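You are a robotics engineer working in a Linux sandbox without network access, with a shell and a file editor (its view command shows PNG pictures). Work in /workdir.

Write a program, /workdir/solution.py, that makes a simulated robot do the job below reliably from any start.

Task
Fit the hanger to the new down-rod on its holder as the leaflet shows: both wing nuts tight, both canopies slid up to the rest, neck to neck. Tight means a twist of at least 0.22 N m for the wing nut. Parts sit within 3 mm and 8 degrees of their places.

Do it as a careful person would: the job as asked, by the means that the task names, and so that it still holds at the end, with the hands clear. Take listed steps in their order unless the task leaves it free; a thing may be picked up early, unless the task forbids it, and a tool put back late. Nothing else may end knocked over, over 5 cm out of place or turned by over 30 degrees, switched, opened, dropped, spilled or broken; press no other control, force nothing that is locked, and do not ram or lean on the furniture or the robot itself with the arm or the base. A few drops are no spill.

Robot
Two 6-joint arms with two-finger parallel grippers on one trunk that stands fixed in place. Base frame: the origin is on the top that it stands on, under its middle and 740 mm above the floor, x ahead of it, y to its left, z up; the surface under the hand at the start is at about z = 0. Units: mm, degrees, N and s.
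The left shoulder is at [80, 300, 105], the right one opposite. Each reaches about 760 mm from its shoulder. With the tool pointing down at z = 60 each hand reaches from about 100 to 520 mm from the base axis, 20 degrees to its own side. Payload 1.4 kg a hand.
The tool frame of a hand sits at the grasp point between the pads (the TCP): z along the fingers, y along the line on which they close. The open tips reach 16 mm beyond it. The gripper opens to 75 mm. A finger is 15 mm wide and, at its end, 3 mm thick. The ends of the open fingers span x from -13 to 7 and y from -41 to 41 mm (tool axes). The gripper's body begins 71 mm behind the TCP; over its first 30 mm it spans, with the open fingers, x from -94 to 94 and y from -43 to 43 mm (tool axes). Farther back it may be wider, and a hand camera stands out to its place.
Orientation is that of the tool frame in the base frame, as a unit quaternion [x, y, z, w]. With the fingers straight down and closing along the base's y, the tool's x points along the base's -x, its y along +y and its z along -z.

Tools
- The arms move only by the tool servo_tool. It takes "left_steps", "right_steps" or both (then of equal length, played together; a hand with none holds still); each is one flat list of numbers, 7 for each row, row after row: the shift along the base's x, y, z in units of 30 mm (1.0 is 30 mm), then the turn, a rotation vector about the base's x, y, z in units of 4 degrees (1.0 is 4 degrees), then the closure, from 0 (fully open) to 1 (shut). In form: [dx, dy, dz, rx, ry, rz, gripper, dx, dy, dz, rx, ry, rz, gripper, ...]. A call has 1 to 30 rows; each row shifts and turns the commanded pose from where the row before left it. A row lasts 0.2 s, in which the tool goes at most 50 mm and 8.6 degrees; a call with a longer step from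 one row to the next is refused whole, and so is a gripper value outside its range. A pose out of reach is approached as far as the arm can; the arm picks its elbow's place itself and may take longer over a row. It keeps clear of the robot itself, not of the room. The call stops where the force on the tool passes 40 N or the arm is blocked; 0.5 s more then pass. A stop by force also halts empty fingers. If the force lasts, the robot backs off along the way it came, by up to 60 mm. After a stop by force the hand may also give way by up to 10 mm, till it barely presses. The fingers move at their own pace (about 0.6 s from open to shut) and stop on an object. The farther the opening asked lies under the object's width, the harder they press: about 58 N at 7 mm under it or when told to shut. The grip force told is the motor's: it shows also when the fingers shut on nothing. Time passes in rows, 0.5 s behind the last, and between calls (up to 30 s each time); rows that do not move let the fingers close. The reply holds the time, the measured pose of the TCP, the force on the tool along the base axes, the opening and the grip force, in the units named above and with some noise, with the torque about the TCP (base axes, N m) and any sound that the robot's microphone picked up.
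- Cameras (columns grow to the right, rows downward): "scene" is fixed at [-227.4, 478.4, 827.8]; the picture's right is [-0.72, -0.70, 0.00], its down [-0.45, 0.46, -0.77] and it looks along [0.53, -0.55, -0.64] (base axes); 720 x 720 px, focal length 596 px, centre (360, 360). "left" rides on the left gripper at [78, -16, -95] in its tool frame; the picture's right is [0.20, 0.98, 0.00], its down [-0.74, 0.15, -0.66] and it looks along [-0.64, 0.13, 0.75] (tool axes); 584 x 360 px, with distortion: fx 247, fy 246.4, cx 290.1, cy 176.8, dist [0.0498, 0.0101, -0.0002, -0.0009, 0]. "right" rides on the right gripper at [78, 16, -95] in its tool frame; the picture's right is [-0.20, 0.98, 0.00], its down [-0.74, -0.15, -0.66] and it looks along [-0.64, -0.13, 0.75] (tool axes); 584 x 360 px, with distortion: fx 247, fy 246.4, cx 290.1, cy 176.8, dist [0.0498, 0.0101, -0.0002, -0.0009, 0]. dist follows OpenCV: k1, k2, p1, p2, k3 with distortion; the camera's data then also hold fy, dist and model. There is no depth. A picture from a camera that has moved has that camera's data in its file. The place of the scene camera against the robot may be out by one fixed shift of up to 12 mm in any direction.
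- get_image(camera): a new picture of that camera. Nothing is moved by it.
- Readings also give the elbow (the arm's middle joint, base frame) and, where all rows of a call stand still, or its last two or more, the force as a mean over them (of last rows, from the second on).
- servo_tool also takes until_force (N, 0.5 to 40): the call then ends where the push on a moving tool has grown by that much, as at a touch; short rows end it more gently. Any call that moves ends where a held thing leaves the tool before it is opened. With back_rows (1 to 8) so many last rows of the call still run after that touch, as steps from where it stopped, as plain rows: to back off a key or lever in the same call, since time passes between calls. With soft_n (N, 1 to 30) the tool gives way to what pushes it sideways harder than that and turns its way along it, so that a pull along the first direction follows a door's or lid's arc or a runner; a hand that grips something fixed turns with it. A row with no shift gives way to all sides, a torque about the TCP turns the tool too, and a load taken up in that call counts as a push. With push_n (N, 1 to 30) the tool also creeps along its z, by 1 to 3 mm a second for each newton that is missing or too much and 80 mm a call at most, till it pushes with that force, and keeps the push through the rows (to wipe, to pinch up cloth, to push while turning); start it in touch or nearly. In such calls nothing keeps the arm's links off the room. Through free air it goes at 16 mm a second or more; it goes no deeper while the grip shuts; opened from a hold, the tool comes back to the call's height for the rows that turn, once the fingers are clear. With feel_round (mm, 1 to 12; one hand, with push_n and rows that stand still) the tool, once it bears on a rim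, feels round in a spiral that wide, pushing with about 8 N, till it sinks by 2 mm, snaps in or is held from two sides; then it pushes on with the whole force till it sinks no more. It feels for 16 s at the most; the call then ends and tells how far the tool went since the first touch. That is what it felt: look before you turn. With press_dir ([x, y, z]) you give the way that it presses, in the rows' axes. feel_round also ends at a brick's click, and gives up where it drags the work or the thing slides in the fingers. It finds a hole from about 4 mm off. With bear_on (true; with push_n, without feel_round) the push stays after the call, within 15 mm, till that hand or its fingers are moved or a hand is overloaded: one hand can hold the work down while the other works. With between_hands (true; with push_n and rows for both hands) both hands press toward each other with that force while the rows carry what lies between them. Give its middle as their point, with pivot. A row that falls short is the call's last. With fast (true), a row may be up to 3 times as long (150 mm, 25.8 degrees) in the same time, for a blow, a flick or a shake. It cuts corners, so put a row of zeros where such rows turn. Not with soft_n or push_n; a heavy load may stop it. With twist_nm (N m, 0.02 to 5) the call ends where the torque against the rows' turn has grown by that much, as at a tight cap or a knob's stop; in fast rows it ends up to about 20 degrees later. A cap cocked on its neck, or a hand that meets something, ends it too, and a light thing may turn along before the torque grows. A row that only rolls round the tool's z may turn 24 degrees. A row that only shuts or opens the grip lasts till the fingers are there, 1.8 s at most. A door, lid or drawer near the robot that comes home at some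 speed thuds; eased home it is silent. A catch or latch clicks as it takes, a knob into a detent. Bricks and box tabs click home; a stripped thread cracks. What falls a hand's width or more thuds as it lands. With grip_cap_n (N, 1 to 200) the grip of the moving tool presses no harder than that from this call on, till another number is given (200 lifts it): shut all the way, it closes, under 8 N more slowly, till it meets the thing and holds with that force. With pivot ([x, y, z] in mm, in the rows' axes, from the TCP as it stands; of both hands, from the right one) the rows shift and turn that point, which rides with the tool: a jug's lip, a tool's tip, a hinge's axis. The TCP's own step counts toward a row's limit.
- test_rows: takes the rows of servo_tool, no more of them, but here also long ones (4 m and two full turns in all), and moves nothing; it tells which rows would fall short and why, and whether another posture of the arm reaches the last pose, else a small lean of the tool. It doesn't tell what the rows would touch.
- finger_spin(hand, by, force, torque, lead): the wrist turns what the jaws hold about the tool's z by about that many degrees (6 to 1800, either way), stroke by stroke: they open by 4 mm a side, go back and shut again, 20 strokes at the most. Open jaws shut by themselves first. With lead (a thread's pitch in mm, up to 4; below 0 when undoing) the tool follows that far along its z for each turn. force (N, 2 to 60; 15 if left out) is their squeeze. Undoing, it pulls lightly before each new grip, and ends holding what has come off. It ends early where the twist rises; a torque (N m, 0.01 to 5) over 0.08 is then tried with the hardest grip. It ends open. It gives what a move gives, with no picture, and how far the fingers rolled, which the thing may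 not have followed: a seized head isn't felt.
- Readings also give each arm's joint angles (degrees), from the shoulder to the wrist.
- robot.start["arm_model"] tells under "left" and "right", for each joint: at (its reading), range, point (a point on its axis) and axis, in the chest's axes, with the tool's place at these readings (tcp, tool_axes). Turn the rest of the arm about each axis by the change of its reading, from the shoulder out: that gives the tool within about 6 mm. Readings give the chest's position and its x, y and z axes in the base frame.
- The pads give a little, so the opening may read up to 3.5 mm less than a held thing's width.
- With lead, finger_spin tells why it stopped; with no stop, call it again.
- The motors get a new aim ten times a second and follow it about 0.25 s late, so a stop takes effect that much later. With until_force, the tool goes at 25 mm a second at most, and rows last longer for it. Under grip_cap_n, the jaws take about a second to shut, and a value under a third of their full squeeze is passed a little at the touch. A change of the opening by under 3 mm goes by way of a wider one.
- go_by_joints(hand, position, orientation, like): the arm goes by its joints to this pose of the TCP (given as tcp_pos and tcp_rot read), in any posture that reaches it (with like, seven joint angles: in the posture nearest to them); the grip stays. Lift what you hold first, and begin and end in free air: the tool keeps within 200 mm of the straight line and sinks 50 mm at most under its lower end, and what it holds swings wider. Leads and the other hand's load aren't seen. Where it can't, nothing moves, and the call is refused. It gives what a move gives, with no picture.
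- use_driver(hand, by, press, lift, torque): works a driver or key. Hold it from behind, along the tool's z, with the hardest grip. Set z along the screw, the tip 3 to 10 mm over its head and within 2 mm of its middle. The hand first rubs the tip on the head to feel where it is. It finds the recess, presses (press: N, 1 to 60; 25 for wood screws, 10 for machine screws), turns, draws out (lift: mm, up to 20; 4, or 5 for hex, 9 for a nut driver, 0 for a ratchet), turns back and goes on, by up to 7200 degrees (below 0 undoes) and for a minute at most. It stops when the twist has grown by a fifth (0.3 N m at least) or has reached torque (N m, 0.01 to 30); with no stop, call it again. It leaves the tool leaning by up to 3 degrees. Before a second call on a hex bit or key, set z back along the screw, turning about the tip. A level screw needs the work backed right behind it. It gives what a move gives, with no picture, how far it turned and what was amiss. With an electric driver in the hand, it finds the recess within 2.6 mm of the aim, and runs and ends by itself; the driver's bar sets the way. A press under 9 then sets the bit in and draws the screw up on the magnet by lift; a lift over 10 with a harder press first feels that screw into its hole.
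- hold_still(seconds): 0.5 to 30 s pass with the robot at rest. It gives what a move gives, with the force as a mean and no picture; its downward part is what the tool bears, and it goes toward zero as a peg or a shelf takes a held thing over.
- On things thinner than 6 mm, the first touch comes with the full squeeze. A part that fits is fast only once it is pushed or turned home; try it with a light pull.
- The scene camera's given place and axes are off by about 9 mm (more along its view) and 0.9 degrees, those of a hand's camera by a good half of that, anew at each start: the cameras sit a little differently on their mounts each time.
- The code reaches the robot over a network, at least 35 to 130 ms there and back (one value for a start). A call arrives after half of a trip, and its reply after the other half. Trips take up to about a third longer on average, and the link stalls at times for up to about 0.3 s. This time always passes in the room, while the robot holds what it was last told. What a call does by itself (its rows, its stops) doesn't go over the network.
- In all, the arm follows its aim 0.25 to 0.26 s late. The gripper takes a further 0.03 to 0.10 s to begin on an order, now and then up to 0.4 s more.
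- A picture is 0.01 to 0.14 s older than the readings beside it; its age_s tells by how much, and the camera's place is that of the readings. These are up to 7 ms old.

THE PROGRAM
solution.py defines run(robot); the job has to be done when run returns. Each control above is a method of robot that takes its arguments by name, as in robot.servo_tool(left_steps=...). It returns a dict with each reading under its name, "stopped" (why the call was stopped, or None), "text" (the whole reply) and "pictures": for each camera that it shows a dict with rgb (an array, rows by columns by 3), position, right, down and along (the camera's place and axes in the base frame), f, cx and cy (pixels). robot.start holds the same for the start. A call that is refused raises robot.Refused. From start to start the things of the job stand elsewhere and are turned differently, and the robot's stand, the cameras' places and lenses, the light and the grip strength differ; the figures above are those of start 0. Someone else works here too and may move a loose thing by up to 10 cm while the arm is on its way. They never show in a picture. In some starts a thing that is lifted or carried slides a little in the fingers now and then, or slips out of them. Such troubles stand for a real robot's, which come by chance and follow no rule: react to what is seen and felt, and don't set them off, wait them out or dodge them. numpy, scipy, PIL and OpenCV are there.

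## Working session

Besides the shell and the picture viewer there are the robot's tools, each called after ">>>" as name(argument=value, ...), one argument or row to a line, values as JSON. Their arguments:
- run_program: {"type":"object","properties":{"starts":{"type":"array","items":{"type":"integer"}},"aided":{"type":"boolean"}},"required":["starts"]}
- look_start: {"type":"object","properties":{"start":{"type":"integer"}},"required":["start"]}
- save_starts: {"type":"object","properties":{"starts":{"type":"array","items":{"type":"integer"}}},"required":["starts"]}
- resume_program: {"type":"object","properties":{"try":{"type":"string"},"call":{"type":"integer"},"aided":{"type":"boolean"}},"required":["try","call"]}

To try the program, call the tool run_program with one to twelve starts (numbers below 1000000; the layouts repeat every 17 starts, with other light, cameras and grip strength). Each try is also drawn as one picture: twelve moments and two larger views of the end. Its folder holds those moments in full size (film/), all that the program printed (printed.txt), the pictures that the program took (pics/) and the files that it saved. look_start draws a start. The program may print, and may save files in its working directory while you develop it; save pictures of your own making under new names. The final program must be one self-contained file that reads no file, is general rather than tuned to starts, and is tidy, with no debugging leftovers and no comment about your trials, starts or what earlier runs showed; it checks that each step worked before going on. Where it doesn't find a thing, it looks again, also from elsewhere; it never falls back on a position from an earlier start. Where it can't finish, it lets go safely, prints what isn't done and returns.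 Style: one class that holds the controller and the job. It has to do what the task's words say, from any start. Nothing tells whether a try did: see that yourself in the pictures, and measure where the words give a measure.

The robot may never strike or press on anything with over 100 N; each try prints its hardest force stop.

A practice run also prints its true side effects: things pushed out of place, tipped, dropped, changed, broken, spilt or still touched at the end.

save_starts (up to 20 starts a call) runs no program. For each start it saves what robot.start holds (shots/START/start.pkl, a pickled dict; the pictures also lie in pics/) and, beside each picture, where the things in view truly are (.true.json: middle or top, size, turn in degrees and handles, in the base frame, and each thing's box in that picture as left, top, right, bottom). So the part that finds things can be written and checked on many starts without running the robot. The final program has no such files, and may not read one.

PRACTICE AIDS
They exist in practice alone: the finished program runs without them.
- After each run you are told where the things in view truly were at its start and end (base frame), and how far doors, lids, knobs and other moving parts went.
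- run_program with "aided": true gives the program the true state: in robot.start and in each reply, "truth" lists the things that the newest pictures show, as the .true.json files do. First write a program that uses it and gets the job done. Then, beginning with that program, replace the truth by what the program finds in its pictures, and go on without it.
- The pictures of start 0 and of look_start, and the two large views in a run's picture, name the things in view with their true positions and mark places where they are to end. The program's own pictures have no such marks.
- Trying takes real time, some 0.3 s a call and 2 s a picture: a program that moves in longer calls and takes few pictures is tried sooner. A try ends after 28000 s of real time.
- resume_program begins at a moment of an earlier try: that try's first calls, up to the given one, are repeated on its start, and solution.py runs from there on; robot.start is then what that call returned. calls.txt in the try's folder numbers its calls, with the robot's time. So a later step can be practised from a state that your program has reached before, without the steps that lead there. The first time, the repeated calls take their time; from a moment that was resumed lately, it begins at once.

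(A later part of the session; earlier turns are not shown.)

View /workdir/tmp/a.png

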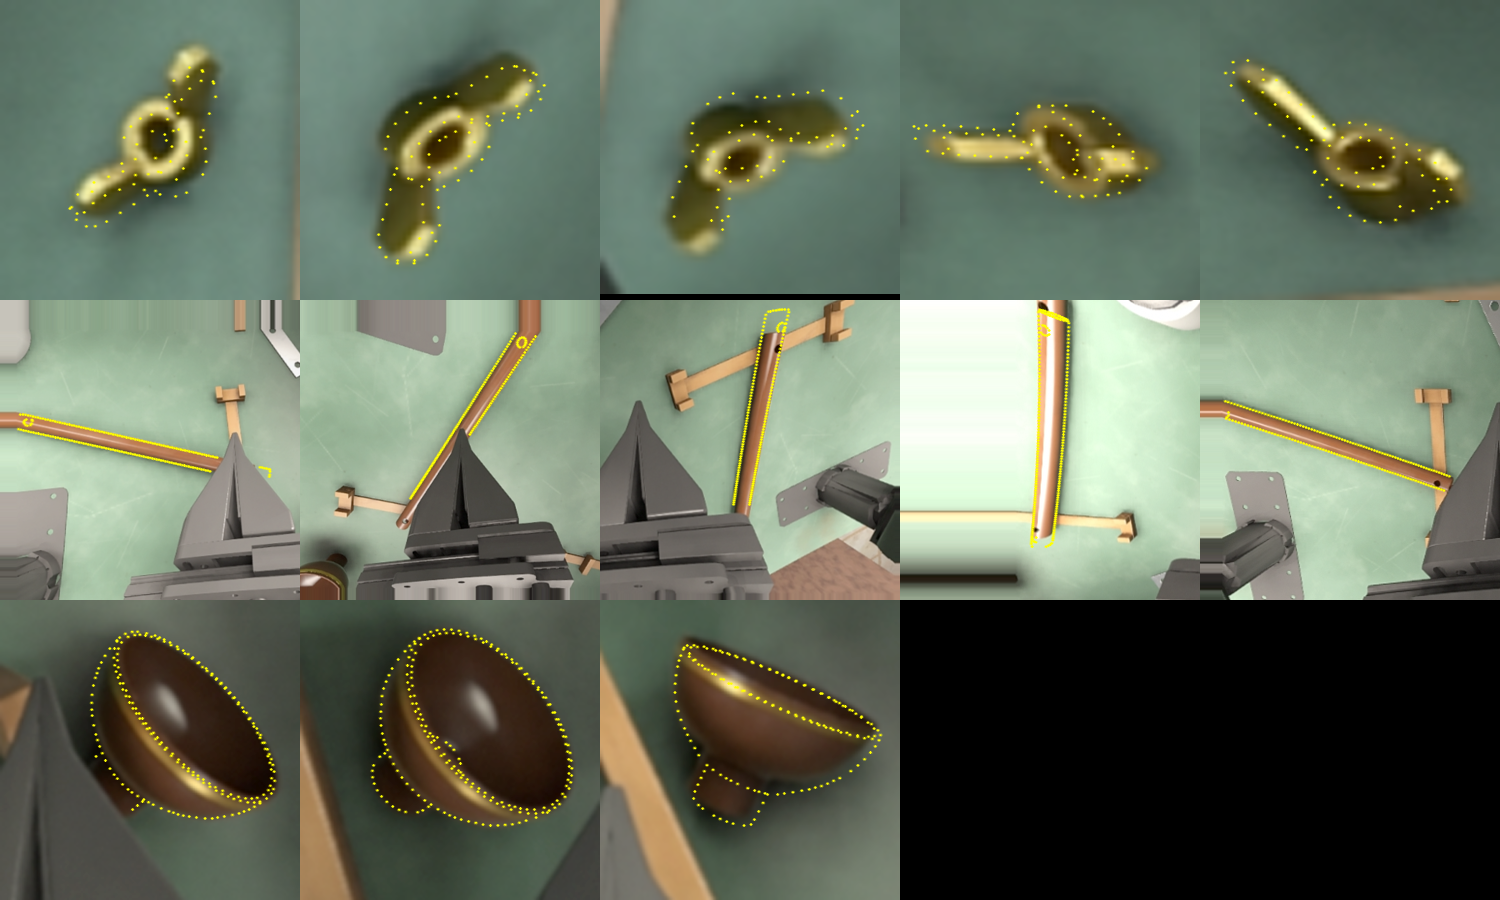

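```bash
cd /workdir && ls && wc -l src/*.py
```

```text
__pycache__
an
build.py
dev.py
fake.py
kin.py
lib.py
nutx.py
pics
probe.py
resume.txt
runs
shots
sol_stack.py
solution.py
src
start0
tmp
vis.py
   226 src/a_geometry.py
   338 src/b_models.py
   325 src/c_vision.py
   203 src/c_w_finding.py
   118 src/d_planning.py
   842 src/e_job.py
  2052 total
```

```bash
cd /workdir && cat src/a_geometry.py src/b_models.py
```

```text
import os

os.environ.setdefault("OPENBLAS_NUM_THREADS", "1")

from types import SimpleNamespace as Record

import cv2
import numpy as np
from scipy.spatial import cKDTree
from scipy.spatial.transform import Rotation

cv2.setNumThreads(1)

# --------------------------------------------------------------------------
# Poses: 4 x 4 matrices, in millimetres and degrees
# --------------------------------------------------------------------------

X, Y, Z = np.eye(3)


def unit(v):
    v = np.asarray(v, float)
    return v / (np.linalg.norm(v, axis=-1, keepdims=True) + 1e-12)


def turn(axis, degrees=1.0):
    """Rotation matrix for the rotation vector axis * degrees."""
    return cv2.Rodrigues(np.radians(np.asarray(axis, float) * degrees))[0]


def turn_of(matrix):
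    """Rotation vector in degrees."""
    return np.degrees(Rotation.from_matrix(matrix[..., :3, :3]).as_rotvec())


def turn_onto(a, b):
    """The least rotation that takes direction a to direction b."""
    axis = np.cross(a, b)
    sine = np.linalg.norm(axis)
    if sine < 1e-9:
        return np.eye(3) if np.dot(a, b) > 0 else turn(unit(np.cross(a, [0.3, 0.5, 0.8])), 180)
    return turn(axis / sine, np.degrees(np.arctan2(sine, np.dot(a, b))))


def angle_between(a, b):
    return np.degrees(np.arccos(np.clip(unit(a) @ unit(b), -1, 1)))


def wrap(angle, period=360.0):
    return (angle + period / 2) % period - period / 2


def heading(v):
    return np.degrees(np.arctan2(v[1], v[0]))


def pose(position=(0, 0, 0), rotation=None):
    result = np.eye(4)
    result[:3, 3] = position
    if rotation is not None:
        result[:3, :3] = rotation
    return result


def inverse(frame):
    return pose(-frame[:3, 3] @ frame[:3, :3], frame[:3, :3].T)


def apply(frame, points):
    return np.asarray(points, float) @ frame[:3, :3].T + frame[:3, 3]


def shifted(frame, shift):
    return pose(frame[:3, 3] + shift, frame[:3, :3])


def turned(frame, rotation, about=None):
    about = frame[:3, 3] if about is None else about
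    return pose(about + rotation @ (frame[:3, 3] - about), rotation @ frame[:3, :3])


def nudged(frame, step):
    """Shift by step[:3] and turn about the frame's origin by step[3:], both in the outer axes."""
    return pose(frame[:3, 3] + step[:3], turn(step[3:]) @ frame[:3, :3])


def difference(target, frame):
    """The step with which nudged takes frame to target."""
    return np.r_[target[:3, 3] - frame[:3, 3], turn_of(target[:3, :3] @ frame[:3, :3].T)]


# --------------------------------------------------------------------------
# The arms: base, shoulder, elbow, wrist pitch, wrist yaw and roll
# --------------------------------------------------------------------------

HANDS = ("left", "right")
ROOTS = {"left": pose((60, 300, 105)), "right": pose((60, -300, 105))}
JOINT_AXES = np.array([Z, Y, Y, Y, X, Z])
JOINT_SPINS = np.cross(np.eye(3), JOINT_AXES[:, None])
JOINT_STEPS = np.array([[0, 0, 0], [20, 0, 0], [0, 0, 264], [-60, 0, 245], [0, 0, 73.6], [0, 0, 0]], float)
WRIST_TO_TOOL = np.array([44.0, 0.0, 166.7])
JOINT_LOW = np.array([-148.0, -88.0, 30.0, -88.0, -88.0, -118.0])
JOINT_HIGH = np.array([148.0, 118.0, 175.0, 88.0, 88.0, 118.0])
LINK_MASSES = ((1, 1.4, (0, 0, 130)), (2, 1.0, (-55, 0, 125)), (3, 0.45, (-20, 0, 60)),
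               (4, 0.4, (0, 0, 35)), (5, 0.7, (10, 0, 80)))
DOWN = np.diag([-1.0, 1.0, -1.0])


def link_frames(root, joints):
    """For postures (..., 6): the frames (..., 7, 4, 4) of the six links and, last, of the tool."""
    angles = np.radians(joints)[..., None, None]
    links = np.tile(np.eye(4), np.shape(joints) + (1, 1))
    links[..., :3, :3] += np.sin(angles) * JOINT_SPINS + (1 - np.cos(angles)) * (JOINT_SPINS @ JOINT_SPINS)
    links[..., :3, 3] = JOINT_STEPS
    frames = [root]
    for joint in range(6):
        frames.append(frames[-1] @ links[..., joint, :, :])
    return np.stack(frames[1:] + [frames[-1] @ pose(WRIST_TO_TOOL)], -3)


def tool_at(root, joints):
    return link_frames(root, joints)[..., -1, :, :]


def joints_for(root, tool):
    """Joint angles for tool poses (..., 4, 4); out of reach, the elbow's angle falls below its range."""
    tool = inverse(root) @ tool
    axes = tool[..., :3, :3]
    wrist = tool[..., :3, 3] - axes @ WRIST_TO_TOOL
    base = np.arctan2(wrist[..., 1], wrist[..., 0])
    cos, sin = np.cos(base)[..., None], np.sin(base)[..., None]
    ahead = cos * axes[..., 0, :] + sin * axes[..., 1, :]
    aside = cos * axes[..., 1, :] - sin * axes[..., 0, :]
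    pitch = np.arctan2(ahead[..., 2], axes[..., 2, 2]) % (2 * np.pi)
    yaw = -np.arcsin(np.clip(aside[..., 2], -1, 1))
    roll = np.arctan2(aside[..., 0], aside[..., 1])
    link = JOINT_STEPS[4, 2]
    reach = np.hypot(wrist[..., 0], wrist[..., 1]) - JOINT_STEPS[1, 0] - link * np.sin(pitch)
    height = wrist[..., 2] - link * np.cos(pitch)
    upper, fore = JOINT_STEPS[2, 2], np.linalg.norm(JOINT_STEPS[3])
    cosine = (reach ** 2 + height ** 2 - upper ** 2 - fore ** 2) / (2 * upper * fore)
    bend = np.arccos(np.clip(cosine, -1, 1))
    shoulder = np.arctan2(reach, height) - np.arctan2(fore * np.sin(bend), upper + fore * np.cos(bend))
    elbow = bend + np.arctan2(-JOINT_STEPS[3, 0], JOINT_STEPS[3, 2])
    return np.degrees(np.stack([base, shoulder, elbow, pitch - shoulder - elbow, yaw, roll], -1))


def joint_margin(joints):
    return np.minimum(joints - JOINT_LOW, JOINT_HIGH - joints).min(-1)


def gravity_torques(joints):
    frames = link_frames(np.eye(4), joints)
    axes = np.einsum("...ijk,ik->...ij", frames[..., :6, :3, :3], JOINT_AXES)
    torques = np.zeros(np.shape(joints))
    for link, mass, middle in LINK_MASSES:
        levers = (frames[..., link, :3, :] @ np.r_[middle, 1])[..., None, :] - frames[..., :6, :3, 3]
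        torques[..., :link + 1] += mass * 9.81e-3 * np.cross(levers, axes)[..., :link + 1, 2]
    return torques


# --------------------------------------------------------------------------
# Meshes of convex quadrilaterals
# --------------------------------------------------------------------------

MAT, WOOD, STEEL, BRASS, RUBBER, BROWN, HAND, OTHER = range(8)


def loft(rings, material):
    """The surface through closed rings that run anticlockwise, from the bottom outwards and up."""
    rings = np.asarray(rings, float)
    ahead = np.roll(rings, -1, 1)
    quads = np.stack([rings[:-1], ahead[:-1], ahead[1:], rings[1:]], 2)
    normals = unit(np.cross(quads[..., 2, :] - quads[..., 0, :], quads[..., 3, :] - quads[..., 1, :]))
    ends = np.concatenate([np.stack([rings[1:-1], ahead[1:-1]], 2), np.stack([rings[:-1], rings[1:]], 2)])
    sides = np.concatenate([np.stack([normals[:-1], normals[1:]], 2),
                            np.stack([np.roll(normals, 1, 1), normals], 2)])
    ends, sides = ends.reshape(-1, 2, 3), sides.reshape(-1, 2, 3)
    bent = (sides[:, 0] * sides[:, 1]).sum(1) < 0.9999
    quads, normals = quads.reshape(-1, 4, 3), normals.reshape(-1, 3)
    return Record(quads=quads, normals=normals, materials=np.full(len(quads), material),
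                  edges=ends[bent], sides=sides[bent])


def joined(*meshes):
    return Record(**{name: np.concatenate([vars(mesh)[name] for mesh in meshes]) for name in vars(meshes[0])})


def placed(mesh, frame):
    axes = frame[:3, :3].T
    return Record(quads=apply(frame, mesh.quads), normals=mesh.normals @ axes, materials=mesh.materials,
                  edges=apply(frame, mesh.edges), sides=mesh.sides @ axes)


def ring(outline, z):
    return np.c_[outline, np.full(len(outline), z)]


def circle(radius, count, start=0.0):
    angles = np.radians(start + np.arange(count) * 360.0 / count)
    return radius * np.c_[np.cos(angles), np.sin(angles)]


def lathe(profile, material, count=24, start=0.0):
    """The body of revolution about z of a profile of (radius, z) pairs."""
    return loft([ring(circle(radius, count, start), z) for radius, z in profile], material)


def tube(outer, inner, low, high, material, count=24):
    profile = [(inner, low), (outer, low), (outer, high), (inner, high), (inner, low), (outer, low)]
    return lathe(profile, material, count)


def prism(bottom, top, material):
    """The convex body between two quadrilaterals."""
    bottom, top = np.asarray(bottom, float), np.asarray(top, float)
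    mesh = loft([bottom * 0 + bottom.mean(0), bottom, top, top * 0 + top.mean(0)], material)
    keep = [0, 4, 5, 6, 7, 8]
    mesh.quads, mesh.normals, mesh.materials = mesh.quads[keep], mesh.normals[keep], mesh.materials[keep]
    mesh.quads[0], mesh.quads[-1] = bottom[::-1], top
    return mesh


def box(x0, x1, y0, y1, z0, z1, material=WOOD):
    outline = np.array([[x0, y0], [x1, y0], [x1, y1], [x0, y1]])
    return prism(ring(outline, z0), ring(outline, z1), material)
# --------------------------------------------------------------------------
# Solids (boxes and upright cylinders) for clearance checks
# --------------------------------------------------------------------------


def block(x0, x1, y0, y1, z0, z1, frame=np.eye(4), is_round=False):
    """One row: middle, axes, half sizes and whether it is round about its z."""
    low, high = np.array([x0, y0, z0], float), np.array([x1, y1, z1], float)
    return np.r_[apply(frame, (low + high) / 2), frame[:3, :3].T.ravel(), np.abs(high - low) / 2, is_round][None]


def drum(radius, low, high, frame=np.eye(4)):
    return block(-radius, radius, -radius, radius, low, high, frame, True)


def moved(solids, frame):
    axes = solids[:, 3:12].reshape(-1, 3, 3) @ frame[:3, :3].T
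    return np.c_[apply(frame, solids[:, :3]), axes.reshape(-1, 9), solids[:, 12:]]


def distances(solids, points):
    """Signed distances (solids, points)."""
    axes = solids[:, 3:12].reshape(-1, 3, 3).astype(np.float32)
    local = np.abs(axes @ points.T.astype(np.float32) - axes @ solids[:, :3, None].astype(np.float32))
    is_round = solids[:, 15] > 0
    local[is_round, 0] = np.hypot(local[is_round, 0], local[is_round, 1])
    local[is_round, 1] = -1e3
    local -= solids[:, 12:15, None].astype(np.float32)
    return np.sqrt((np.maximum(local, 0) ** 2).sum(1)) + np.minimum(local.max(1), 0)


def screened(solids, eyes, points):
    """Whether any solid, taken as a box, stands between each eye and each point: (eyes, points)."""
    hidden = np.zeros((len(eyes), len(points)), bool)
    for solid in solids.astype(np.float32):
        start, end = (((places - solid[:3]) @ solid[3:12].reshape(3, 3).T).astype(np.float32) for places in (eyes, points))
        pace = 1 / (end - start[:, None] + 1e-4)
        first, second = ((side * solid[12:15] - start[:, None]) * pace for side in (-1, 1))
        enter, leave = np.minimum(first, second).max(2), np.maximum(first, second).min(2)
        hidden |= (enter < leave) & (enter < 1) & (leave > 0)
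    return hidden


def beads(start, end, radius, count):
    return np.c_[np.linspace(start, end, count), np.full(count, radius)]


# --------------------------------------------------------------------------
# The gripper, in the tool's frame
# --------------------------------------------------------------------------

TIP = 16.0
OPEN = 75.0
# Sections of a finger: z, front x, back x, inner and outer face from the jaw's plane.
FINGER = np.array([[-56, 6.2, -86.0, 4.3, 24.0], [-44, 5.8, -63.0, 3.2, 20.9], [-32, 5.8, -47.9, 1.9, 15.9],
                   [-20, 5.7, -36.5, 1.1, 10.8], [-8, 5.4, -25.2, 0.0, 6.8], [4, 5.55, -15.9, 0.0, 4.7],
                   [12, 5.4, -9.1, 0.0, 3.4], [TIP, 5.1, -4.6, 0.0, 2.8]])
BODY_BALLS = np.concatenate([
    beads([-84, -36, -78], [-4, -36, -78], 16, 4), beads([-84, 36, -78], [-4, 36, -78], 16, 4),
    beads([-84, 0, -78], [-4, 0, -78], 16, 4), beads([-44, 0, -105], [-44, 0, -175], 36, 3),
    [[-80, 0, -105, 22]], beads([0, 0, -135], [55, 0, -115], 15, 3)])
LINK_BALLS = ((1, beads([0, 0, 170], [0, 0, 264], 48, 3)), (2, beads([-60, 0, 40], [-60, 0, 245], 42, 5)),
              (3, beads([-40, 0, 10], [0, 0, 74], 42, 3)))


def finger_mesh(width):
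    fingers = []
    for side in (-1, 1):
        rings = []
        for z, front, back, inner, outer in FINGER:
            low, high = sorted((side * (width / 2 + inner), side * (width / 2 + outer)))
            rings.append(ring([[back, low], [front, low], [front, high], [back, high]], z))
        fingers.append(loft(rings + [rings[-1] * 0 + rings[-1].mean(0)], HAND))
    return joined(*fingers)


def gripper_mask(view, tool, width):
    """Where the gripper covers its own camera's picture."""
    mask = np.zeros(view.rgb.shape[:2], np.uint8)
    roots = [box(-60, 8, *sorted((side * width / 2, side * (width / 2 + 27))), -68, -47) for side in (-1, 1)]
    for quad in project(view, apply(tool, joined(finger_mesh(width), *roots).quads)):
        cv2.fillConvexPoly(mask, np.round(quad.clip(-2000, 2000) * 8).astype(np.int32), 1, shift=3)
    mask[int(project(view, apply(tool, [[-5, -40, -60], [-5, 40, -60]]))[:, 1].min()) - 12:] = 1
    return cv2.dilate(mask, cv2.getStructuringElement(cv2.MORPH_ELLIPSE, (5, 5)))


def finger_balls():
    """Balls (x, y from the jaw's plane, z, radius) over one finger."""
    balls = []
    for z in (TIP, 13, 10, 6, 2, -3, -9, -16, -24, -33, -44, -56, -64):
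        front, back, inner, outer = (np.interp(z, FINGER[:, 0], column) for column in FINGER.T[1:])
        count = int((front - back) / (4 + (TIP - z) / 5)) + 2
        balls += [beads([back, y, z], [front, y, z], max(0, -z - 3) / 16, count) for y in (inner, outer)]
    return np.concatenate(balls)


FINGER_BALLS = finger_balls()


def gripper_balls(hand, width):
    finger = FINGER_BALLS + [0, width / 2, 0, 0]
    camera = [[85, -18 if hand == "left" else 18, -103, 20]]
    return np.concatenate([finger, finger * [1, -1, 1, 1], BODY_BALLS, camera])


# --------------------------------------------------------------------------
# The bench, in a frame on the table under the holder's outer pocket
# --------------------------------------------------------------------------

PITCH = 64.0
HOLDER_TOP = 40.0
POCKET_DEPTH = 5.5
REST_END = -221.0


def plate_with_hole(x, y0, y1, low, high, hole, floor, material):
    """A block of half width x with an upright hole down to the floor; the hole's outline starts towards +x."""
    middle, count = hole.mean(0), len(hole)
    corners = np.array([[x, middle[1]], [x, y1], [-x, y1], [-x, middle[1]], [-x, y0], [x, y0], [x, middle[1]]])
    marks = np.round(np.array([0, 0.14, 0.36, 0.5, 0.64, 0.86, 1]) * count)
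    rim = np.stack([np.interp(np.arange(count), marks, column) for column in corners.T], 1)
    rings = [ring(hole, low), ring(rim, low), ring(rim, high), ring(hole, high), ring(hole, floor)]
    return loft(rings + [ring(rim, low) if floor == low else ring(hole * 0 + middle, floor)], material)


def bench_models():
    """The mesh and the solids of the holder, the tray, the racks and the peg board."""
    boxes = [(-26, 26, -207, -92, 0, 8), (-26, 26, REST_END, -207, 0, 43), (-174.8, 70, 86.1, 236.1, 0, 8),
             (-143, -127, -214, 46, 0, 3), (-168.3, -152.5, -505, -315, 0, 3), (65, 78, -632, -448, 0, 77.5)]
    meshes = [plate_with_hole(26, low, high, 0, HOLDER_TOP, circle(9, 6) + [0, y], HOLDER_TOP - 0.1, WOOD)
              for y, low, high in ((0, -32, 26), (-PITCH, -92, -32))]
    meshes[0].materials[-6:] = OTHER
    solids = [block(-26, 26, -92, 26, 0, HOLDER_TOP)]
    for side in (-1, 1):
        boxes += [(*sorted((side * 10.5, side * 20)), REST_END, -207, 43, 54),
                  (-166.8, -133, 157.1 + side * 38, 165.1 + side * 38, 8, 16),
                  (-179.3, -141.5, -418 + side * 95.4, -402 + side * 95.4, 0, 8)]
        boxes += [(x, x + 7.6, -418 + side * 95.4, -402 + side * 95.4, 8, 16) for x in (-179.3, -149.1)]
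        boxes += [(-151, -119, -88 + side * y, -80 + side * y, 0, 12) for y in (48, 92)]
        cup, peg = pose((39.5, 161.1 + side * 38, 0)), pose((65, -540 + side * 54, 52), turn(Y, -81))
        meshes += [placed(tube(12, 8.8, 8, 11.5, WOOD, 16), cup),
                   placed(lathe([(8.5, 0), (8.5, 56), (0, 56)], WOOD, 16), peg)]
        solids += [drum(12, 0, 11.5, cup), drum(9, 0, 57, peg)]
    solids += [block(*sizes) for sizes in boxes]
    return joined(*meshes, *[box(*sizes) for sizes in boxes]), np.concatenate(solids)


BENCH_MESH, WOODEN_SOLIDS = bench_models()
# The leaflet on its stand, the wall with its window, and the test board with its lamp, motor and leads.
ROOM_SOLIDS = np.concatenate([
    block(-4, 25, -215, 215, 0, 305, pose((66, -157, 76), turn(Y, 21))), block(120, 275, -340, 26, 76, 200),
    block(55, 275, -380, 66, 58, 80), block(66, 275, -365, -325, 0, 60), block(66, 275, 11, 51, 0, 60),
    block(270, 400, -1200, 1200, 0, 900), block(198, 275, -1200, 330, 142, 182), block(240, 275, -1200, 330, 180, 900),
    block(5, 242, 379, 1200, 0, 13), drum(25, 0, 114, pose((31, 404, 0))), drum(101, 0, 74, pose((152, 478, 0))),
    block(60, 175, 455, 600, 0, 175), block(5, 80, 430, 1200, 0, 90), block(60, 275, 590, 1200, 0, 400),
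    block(-255, -35, 320, 1200, 0, 14)])
BENCH_SOLIDS = np.r_[WOODEN_SOLIDS, ROOM_SOLIDS]
ROBOT_SOLIDS = np.concatenate([drum(55, 0, 60), block(-120, 35, -35, 35, 0, 1000)]
                              + [drum(60, 0, 150, pose((60, y, 0))) for y in (-300, 300)]
                              + [block(20, 100, y - 102, y + 102, 0, 5) for y in (-300, 300)])


# --------------------------------------------------------------------------
# The parts, each in a frame at its middle with z along its bore or shank
# --------------------------------------------------------------------------


def bolt_mesh():
    return joined(lathe([(0, -21), (7.45, -21), (7.45, -16.1), (0, -16.1)], STEEL, 6),
                  lathe([(3.85, -16.1), (3.85, 20.1), (3.1, 20.9), (0, 20.9)], STEEL, 14))


def strap_mesh():
    halves = [plate_with_hole(12.9, *sorted((0, side * 47)), -1.3, 1.3, circle(4.55, 16) + [0, side * PITCH / 2],
                              -1.3, STEEL) for side in (-1, 1)]
    return placed(joined(*halves), pose(rotation=turn(Z, 90)))


def reel_mesh():
    return lathe([(6.9, -8.6), (20.1, -8.6), (20.1, -7.6), (15.6, -2), (15.6, 2), (20.1, 7.6), (20.1, 8.6),
                  (6.9, 8.6), (6.9, -8.6), (20.1, -8.6)], RUBBER, 28)


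def nut_mesh():
    edge = np.array([[7.3, -7.8], [18.4, 0.1], [19.3, 5.7], [17.2, 8.8], [12.1, 8.2], [5.9, -0.7]])
    middle = edge * 0 + edge.mean(0)
    wing = loft([ring(middle, -1.8), ring(edge, -1.8), ring(edge, 1.8), ring(middle, 1.8)], BRASS)
    return joined(tube(7.55, 4.3, -8.7, -0.4, BRASS, 18),
                  *[placed(wing, pose(rotation=turn(Z, angle) @ turn(X, 90))) for angle in (0, 180)])


def rod_mesh():
    radius, meshes = 9.35, []
    for x in (-ROD_HOLE, ROD_HOLE):
        flat = circle(4.25, 14)
        rim = np.c_[flat + [x, 0], np.sqrt(radius ** 2 - flat[:, 1] ** 2) + 0.05]
        hole = loft([rim, rim * 0 + [x, 0, radius + 0.3]], OTHER)
        hole.edges = np.stack([rim, np.roll(rim, -1, 0)], 1)
        out, inward = unit(hole.edges.mean(1) * [0, 1, 1]), unit([x, 0, radius] - hole.edges.mean(1))
        hole.sides = np.stack([unit(out + 0.35 * inward), unit(out - 0.35 * inward)], 1)
        meshes += [hole, placed(hole, pose(rotation=turn(X, 180)))]
    return joined(placed(tube(radius, 8.4, -150.2, 150.2, BROWN), pose(rotation=turn(Y, 90))), *meshes)


DOME = [(13.5, -10.3), (18.5, -8.8), (26.8, -2.3), (32, 2.7), (36.3, 8.7), (38.7, 14.7), (40, 20.7)]
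CANOPY_PROFILE = np.array([(10.4, -26), (13.5, -26), *DOME, (40, 25.6), (38.4, 25.6),
                           *[(radius - 1.8, z + 1) for radius, z in DOME[:1:-1]], (10.4, -6.3), (10.4, -26), (13.5, -26)])
TILTS = np.arange(-37.5, 60.1, 7.5)


def pad_point(tilt, depth):
    """The point of the pad that lies depth above the finger's lowest point, with the camera tilted down by tilt."""
    aside, _, down = turn(Y, -tilt)
    corners = np.array([[FINGER[-1, 1], 0, TIP], [FINGER[-1, 2], 0, TIP]])
    low, high = corners[np.argsort(-corners @ down)]
    share = min(0.5, 0.45 * depth / max((low - high) @ down, 1e-6))
    return ((low + share * (high - low)) @ aside) * aside + (low @ down - depth) * down


def pinching(point, closing, down, tilt, depth):
    """The tool pose that comes along down, tilted about the closing direction, and reaches depth past the point."""
    return pose(point, np.c_[np.cross(closing, down), closing, down] @ turn(Y, -tilt)) @ pose(-pad_point(tilt, depth))


def canopy_holds():
    """Tool poses in the canopy's frame that pinch its rim or its neck and keep clear of the rest, with their widths."""
    wall = cKDTree(np.concatenate([np.linspace(a, b, 12) for a, b in zip(CANOPY_PROFILE, CANOPY_PROFILE[1:])]))
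    holds = []
    for side in (-1, 1):
        for tilt in TILTS:
            rim = pinching((39.2, -side * np.interp(tilt, (0, 60), (-2, 5)), 20), side * X, -Z, tilt, 4.5)
            neck = pinching((0, 0, -21), side * Y, -X, tilt, 7)
            for tool, width, opening, least in ((rim, 3.0, 15, 2.5), (neck, 27.0, 30.5, 1.6)):
                balls = gripper_balls("left", opening)
                x, y, z = apply(tool, balls[:, :3]).T
                if (wall.query(np.c_[np.hypot(x, y), z])[0] - balls[:, 3]).min() > least:
                    holds += [(pose(rotation=turn(Z, angle)) @ tool, width) for angle in range(0, 360, 15)]
    return holds


def pinches_round(heights, width, depths, count=24):
    """Pinches (point, closing direction, width, depth of the fingertips under the point) across a round part."""
    return [[0, 0, z, *direction, 0, width, depth] for z in heights for direction in circle(1, count) for depth in depths]


def kind_of(name, mesh, solids, balls, pinches, turns, flips, rests, holds=(), slack=9, force=200):
    """turns and flips give the part's symmetry; rests are its tilts about x and y when it lies on a flat top."""
    rotations = [turn(Z, angle) @ turn(X, flip) for angle in np.arange(turns) * 360 / turns for flip in (0, 180)[:1 + flips]]
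    corners = np.unique(mesh.quads.reshape(-1, 3).round(2), axis=0)
    rests = [turn([*tilt, 0]) for tilt in rests]
    return Record(name=name, mesh=mesh, solids=np.concatenate(solids), balls=np.array(balls, float), corners=corners,
                  pinches=np.array(pinches, float).reshape(-1, 8), holds=list(holds), slack=slack, force=force, turns=turns,
                  radius=np.linalg.norm(corners, axis=1).max(),
                  symmetries=np.array([pose(rotation=rotation) for rotation in rotations]),
                  rests=[pose((0, 0, -(corners @ rest[2]).min()), rest) for rest in rests])


ROD_HOLE = 135.2
ALONG_X = pose(rotation=turn(Y, 90))
BOLT = kind_of("bolt", bolt_mesh(), [drum(7.5, -21, -16), drum(4, -16, 21)], beads(-14 * Z, 14 * Z, 8, 3),
               pinches_round((2, 10), 7.8, (3.5, 9)), 6, False, [(0, 0), (94.2, 0)])
STRAP = kind_of("strap", strap_mesh(), [block(-47, 47, -13, 13, -1.5, 1.5)],
                np.r_[beads([-45, -11, 0], [45, -11, 0], 3, 9), beads([-45, 11, 0], [45, 11, 0], 3, 9)],
                [[x, 0, 0, 0, side, 0, 26, 1.4] for x in (-14, -7, 0, 7, 14) for side in (-1, 1)], 2, True, [(0, 0)])
BUSH = kind_of("bush", tube(6.4, 4.45, -9.1, 9.1, BRASS, 18), [drum(6.5, -9.3, 9.3)], beads(-4 * Z, 4 * Z, 8, 2),
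               pinches_round((0,), 13, (2, 5)), 24, True, [(0, 0), (90, 0)])
ROD = kind_of("rod", rod_mesh(), [drum(9.5, -150, 150, ALONG_X)], beads(-145 * X, 145 * X, 10.5, 22),
              [[x, 0, 0, 0, *direction, 19, 6] for x in (-75, -55, -35, 35, 55, 75) for direction in circle(1, 24)],
              2, True, [(0, 0)])
REEL = kind_of("reel", reel_mesh(), [drum(20, -9, 9)], np.c_[ring(circle(12, 8), 0), np.full(8, 11)],
               pinches_round((0,), 40, (8,)), 24, True, [(0, 0)])
WASHER = kind_of("washer", tube(11.95, 4.45, -0.8, 0.8, STEEL), [drum(12, -1, 1)],
                 np.c_[ring(circle(10, 8), 0), np.full(8, 2.5)], pinches_round((0,), 24, (0.9,)), 24, True, [(0, 0)],
                 force=12)
NUT = kind_of("wing nut", nut_mesh(), [drum(7.5, -9, -0.5), block(-19.5, 19.5, -2, 2, -4, 9)],
              [[0, 0, -3, 8], [-13, 0, 3, 7], [13, 0, 3, 7]],
              [[0, 0, -4.5, 0, side, 0, 15, 3] for side in (-1, 1)]
              + [[0, 0, -4.5, side, 0, 0, 38.6, 3] for side in (-1, 1)], 2, False, [(0, 0), (123, 0)])
CANOPY = kind_of("canopy", lathe(CANOPY_PROFILE, BROWN, 30),
                 [drum(13.5, -26, -10), drum(24, -10, -4), drum(32, -4, 3), drum(40, 3, 26)],
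                 np.r_[np.c_[ring(circle(25, 10), 12), np.full(10, 17)], [[0, 0, -14, 17]]],
                 [], 24, False, [(0, 0), (56.7, 0), (180, 0)], canopy_holds(), slack=12)


# --------------------------------------------------------------------------
# The leaflet's steps
# --------------------------------------------------------------------------

LEAD = 1.25
BOLT_TOP = 76.5
ROD_HEIGHT = 52.5
ROD_END = -PITCH - ROD_HOLE - 150.2
NUT_HEIGHT = 76.0


def target_of(frames, entry=0.0, marks=((0, 0, 0),), bolts=(), way=-Z, approach=18.0, sweep=0, care=1.0):
    """Where a part goes: it meets its place entry before home, going along way; marks are the mouths of its bores."""
    return Record(frames=frames, entry=entry, marks=np.array(marks, float), bolts=bolts, way=way, approach=approach,
                  sweep=sweep, care=care)


def in_pocket(bolt):
    floor = HOLDER_TOP - POCKET_DEPTH
    return target_of([pose((0, -PITCH * bolt, floor + 21))], POCKET_DEPTH, [(0, -PITCH * bolt, floor)])


def over_bolts(bolts, bottom, height, aside=0.0):
    marks = np.array([(0, -PITCH * bolt, bottom) for bolt in bolts])
    return target_of([pose(marks.mean(0) + (0, aside, height / 2), turn(Z, 90))], BOLT_TOP - bottom, marks, bolts)


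def on_thread(bolt, sweep):
    frames = [pose((0, -PITCH * bolt, NUT_HEIGHT), turn(Z, yaw)) for yaw in range(0, 180, 15)]
    bottom = NUT_HEIGHT - 8.7
    return target_of(frames, BOLT_TOP - bottom, [(0, -PITCH * bolt, bottom)], (bolt,), sweep=sweep, care=0.3)


def on_rod(rim_first, home=True):
    """A canopy's place on the rod: home, or only so far on that it hangs safely."""
    middle = (REST_END - 25.6 - 52 * (not rim_first)) if home else ROD_END + (38 if rim_first else 8)
    mouth = middle + (-6.3 if rim_first else 26)
    frame = pose((0, middle, ROD_HEIGHT), turn(X, -90 if rim_first else 90))
    return target_of([frame], mouth - ROD_END, [(0, mouth, ROD_HEIGHT)], way=Y, approach=45 if rim_first else 18, care=0.5)


STEPS = [("the outer bolt", BOLT, [in_pocket(0)]),
         ("the inner bolt", BOLT, [in_pocket(1)]),
         ("the lower strap", STRAP, [over_bolts((0, 1), HOLDER_TOP, 3)]),
         ("the bush", BUSH, [over_bolts((0,), 43, 18.6)]),
         ("the rod", ROD, [over_bolts((1,), 43, 19, -ROD_HOLE)]),
         ("the reel", REEL, [over_bolts((0,), 43, 18)]),
         ("the upper strap", STRAP, [over_bolts((0, 1), 62, 3)]),
         ("the outer washer", WASHER, [over_bolts((0,), 65.3, 2)]),
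         ("the inner washer", WASHER, [over_bolts((1,), 65.3, 2)]),
         ("the inner wing nut", NUT, [on_thread(1, sweep) for sweep in (150, 120, 105)]),
         ("the outer wing nut", NUT, [on_thread(0, sweep) for sweep in (150, 120, 105)]),
         ("the first canopy", CANOPY, [on_rod(True), on_rod(True, home=False)]),
         ("the second canopy", CANOPY, [on_rod(False), on_rod(False, home=False)])]
```

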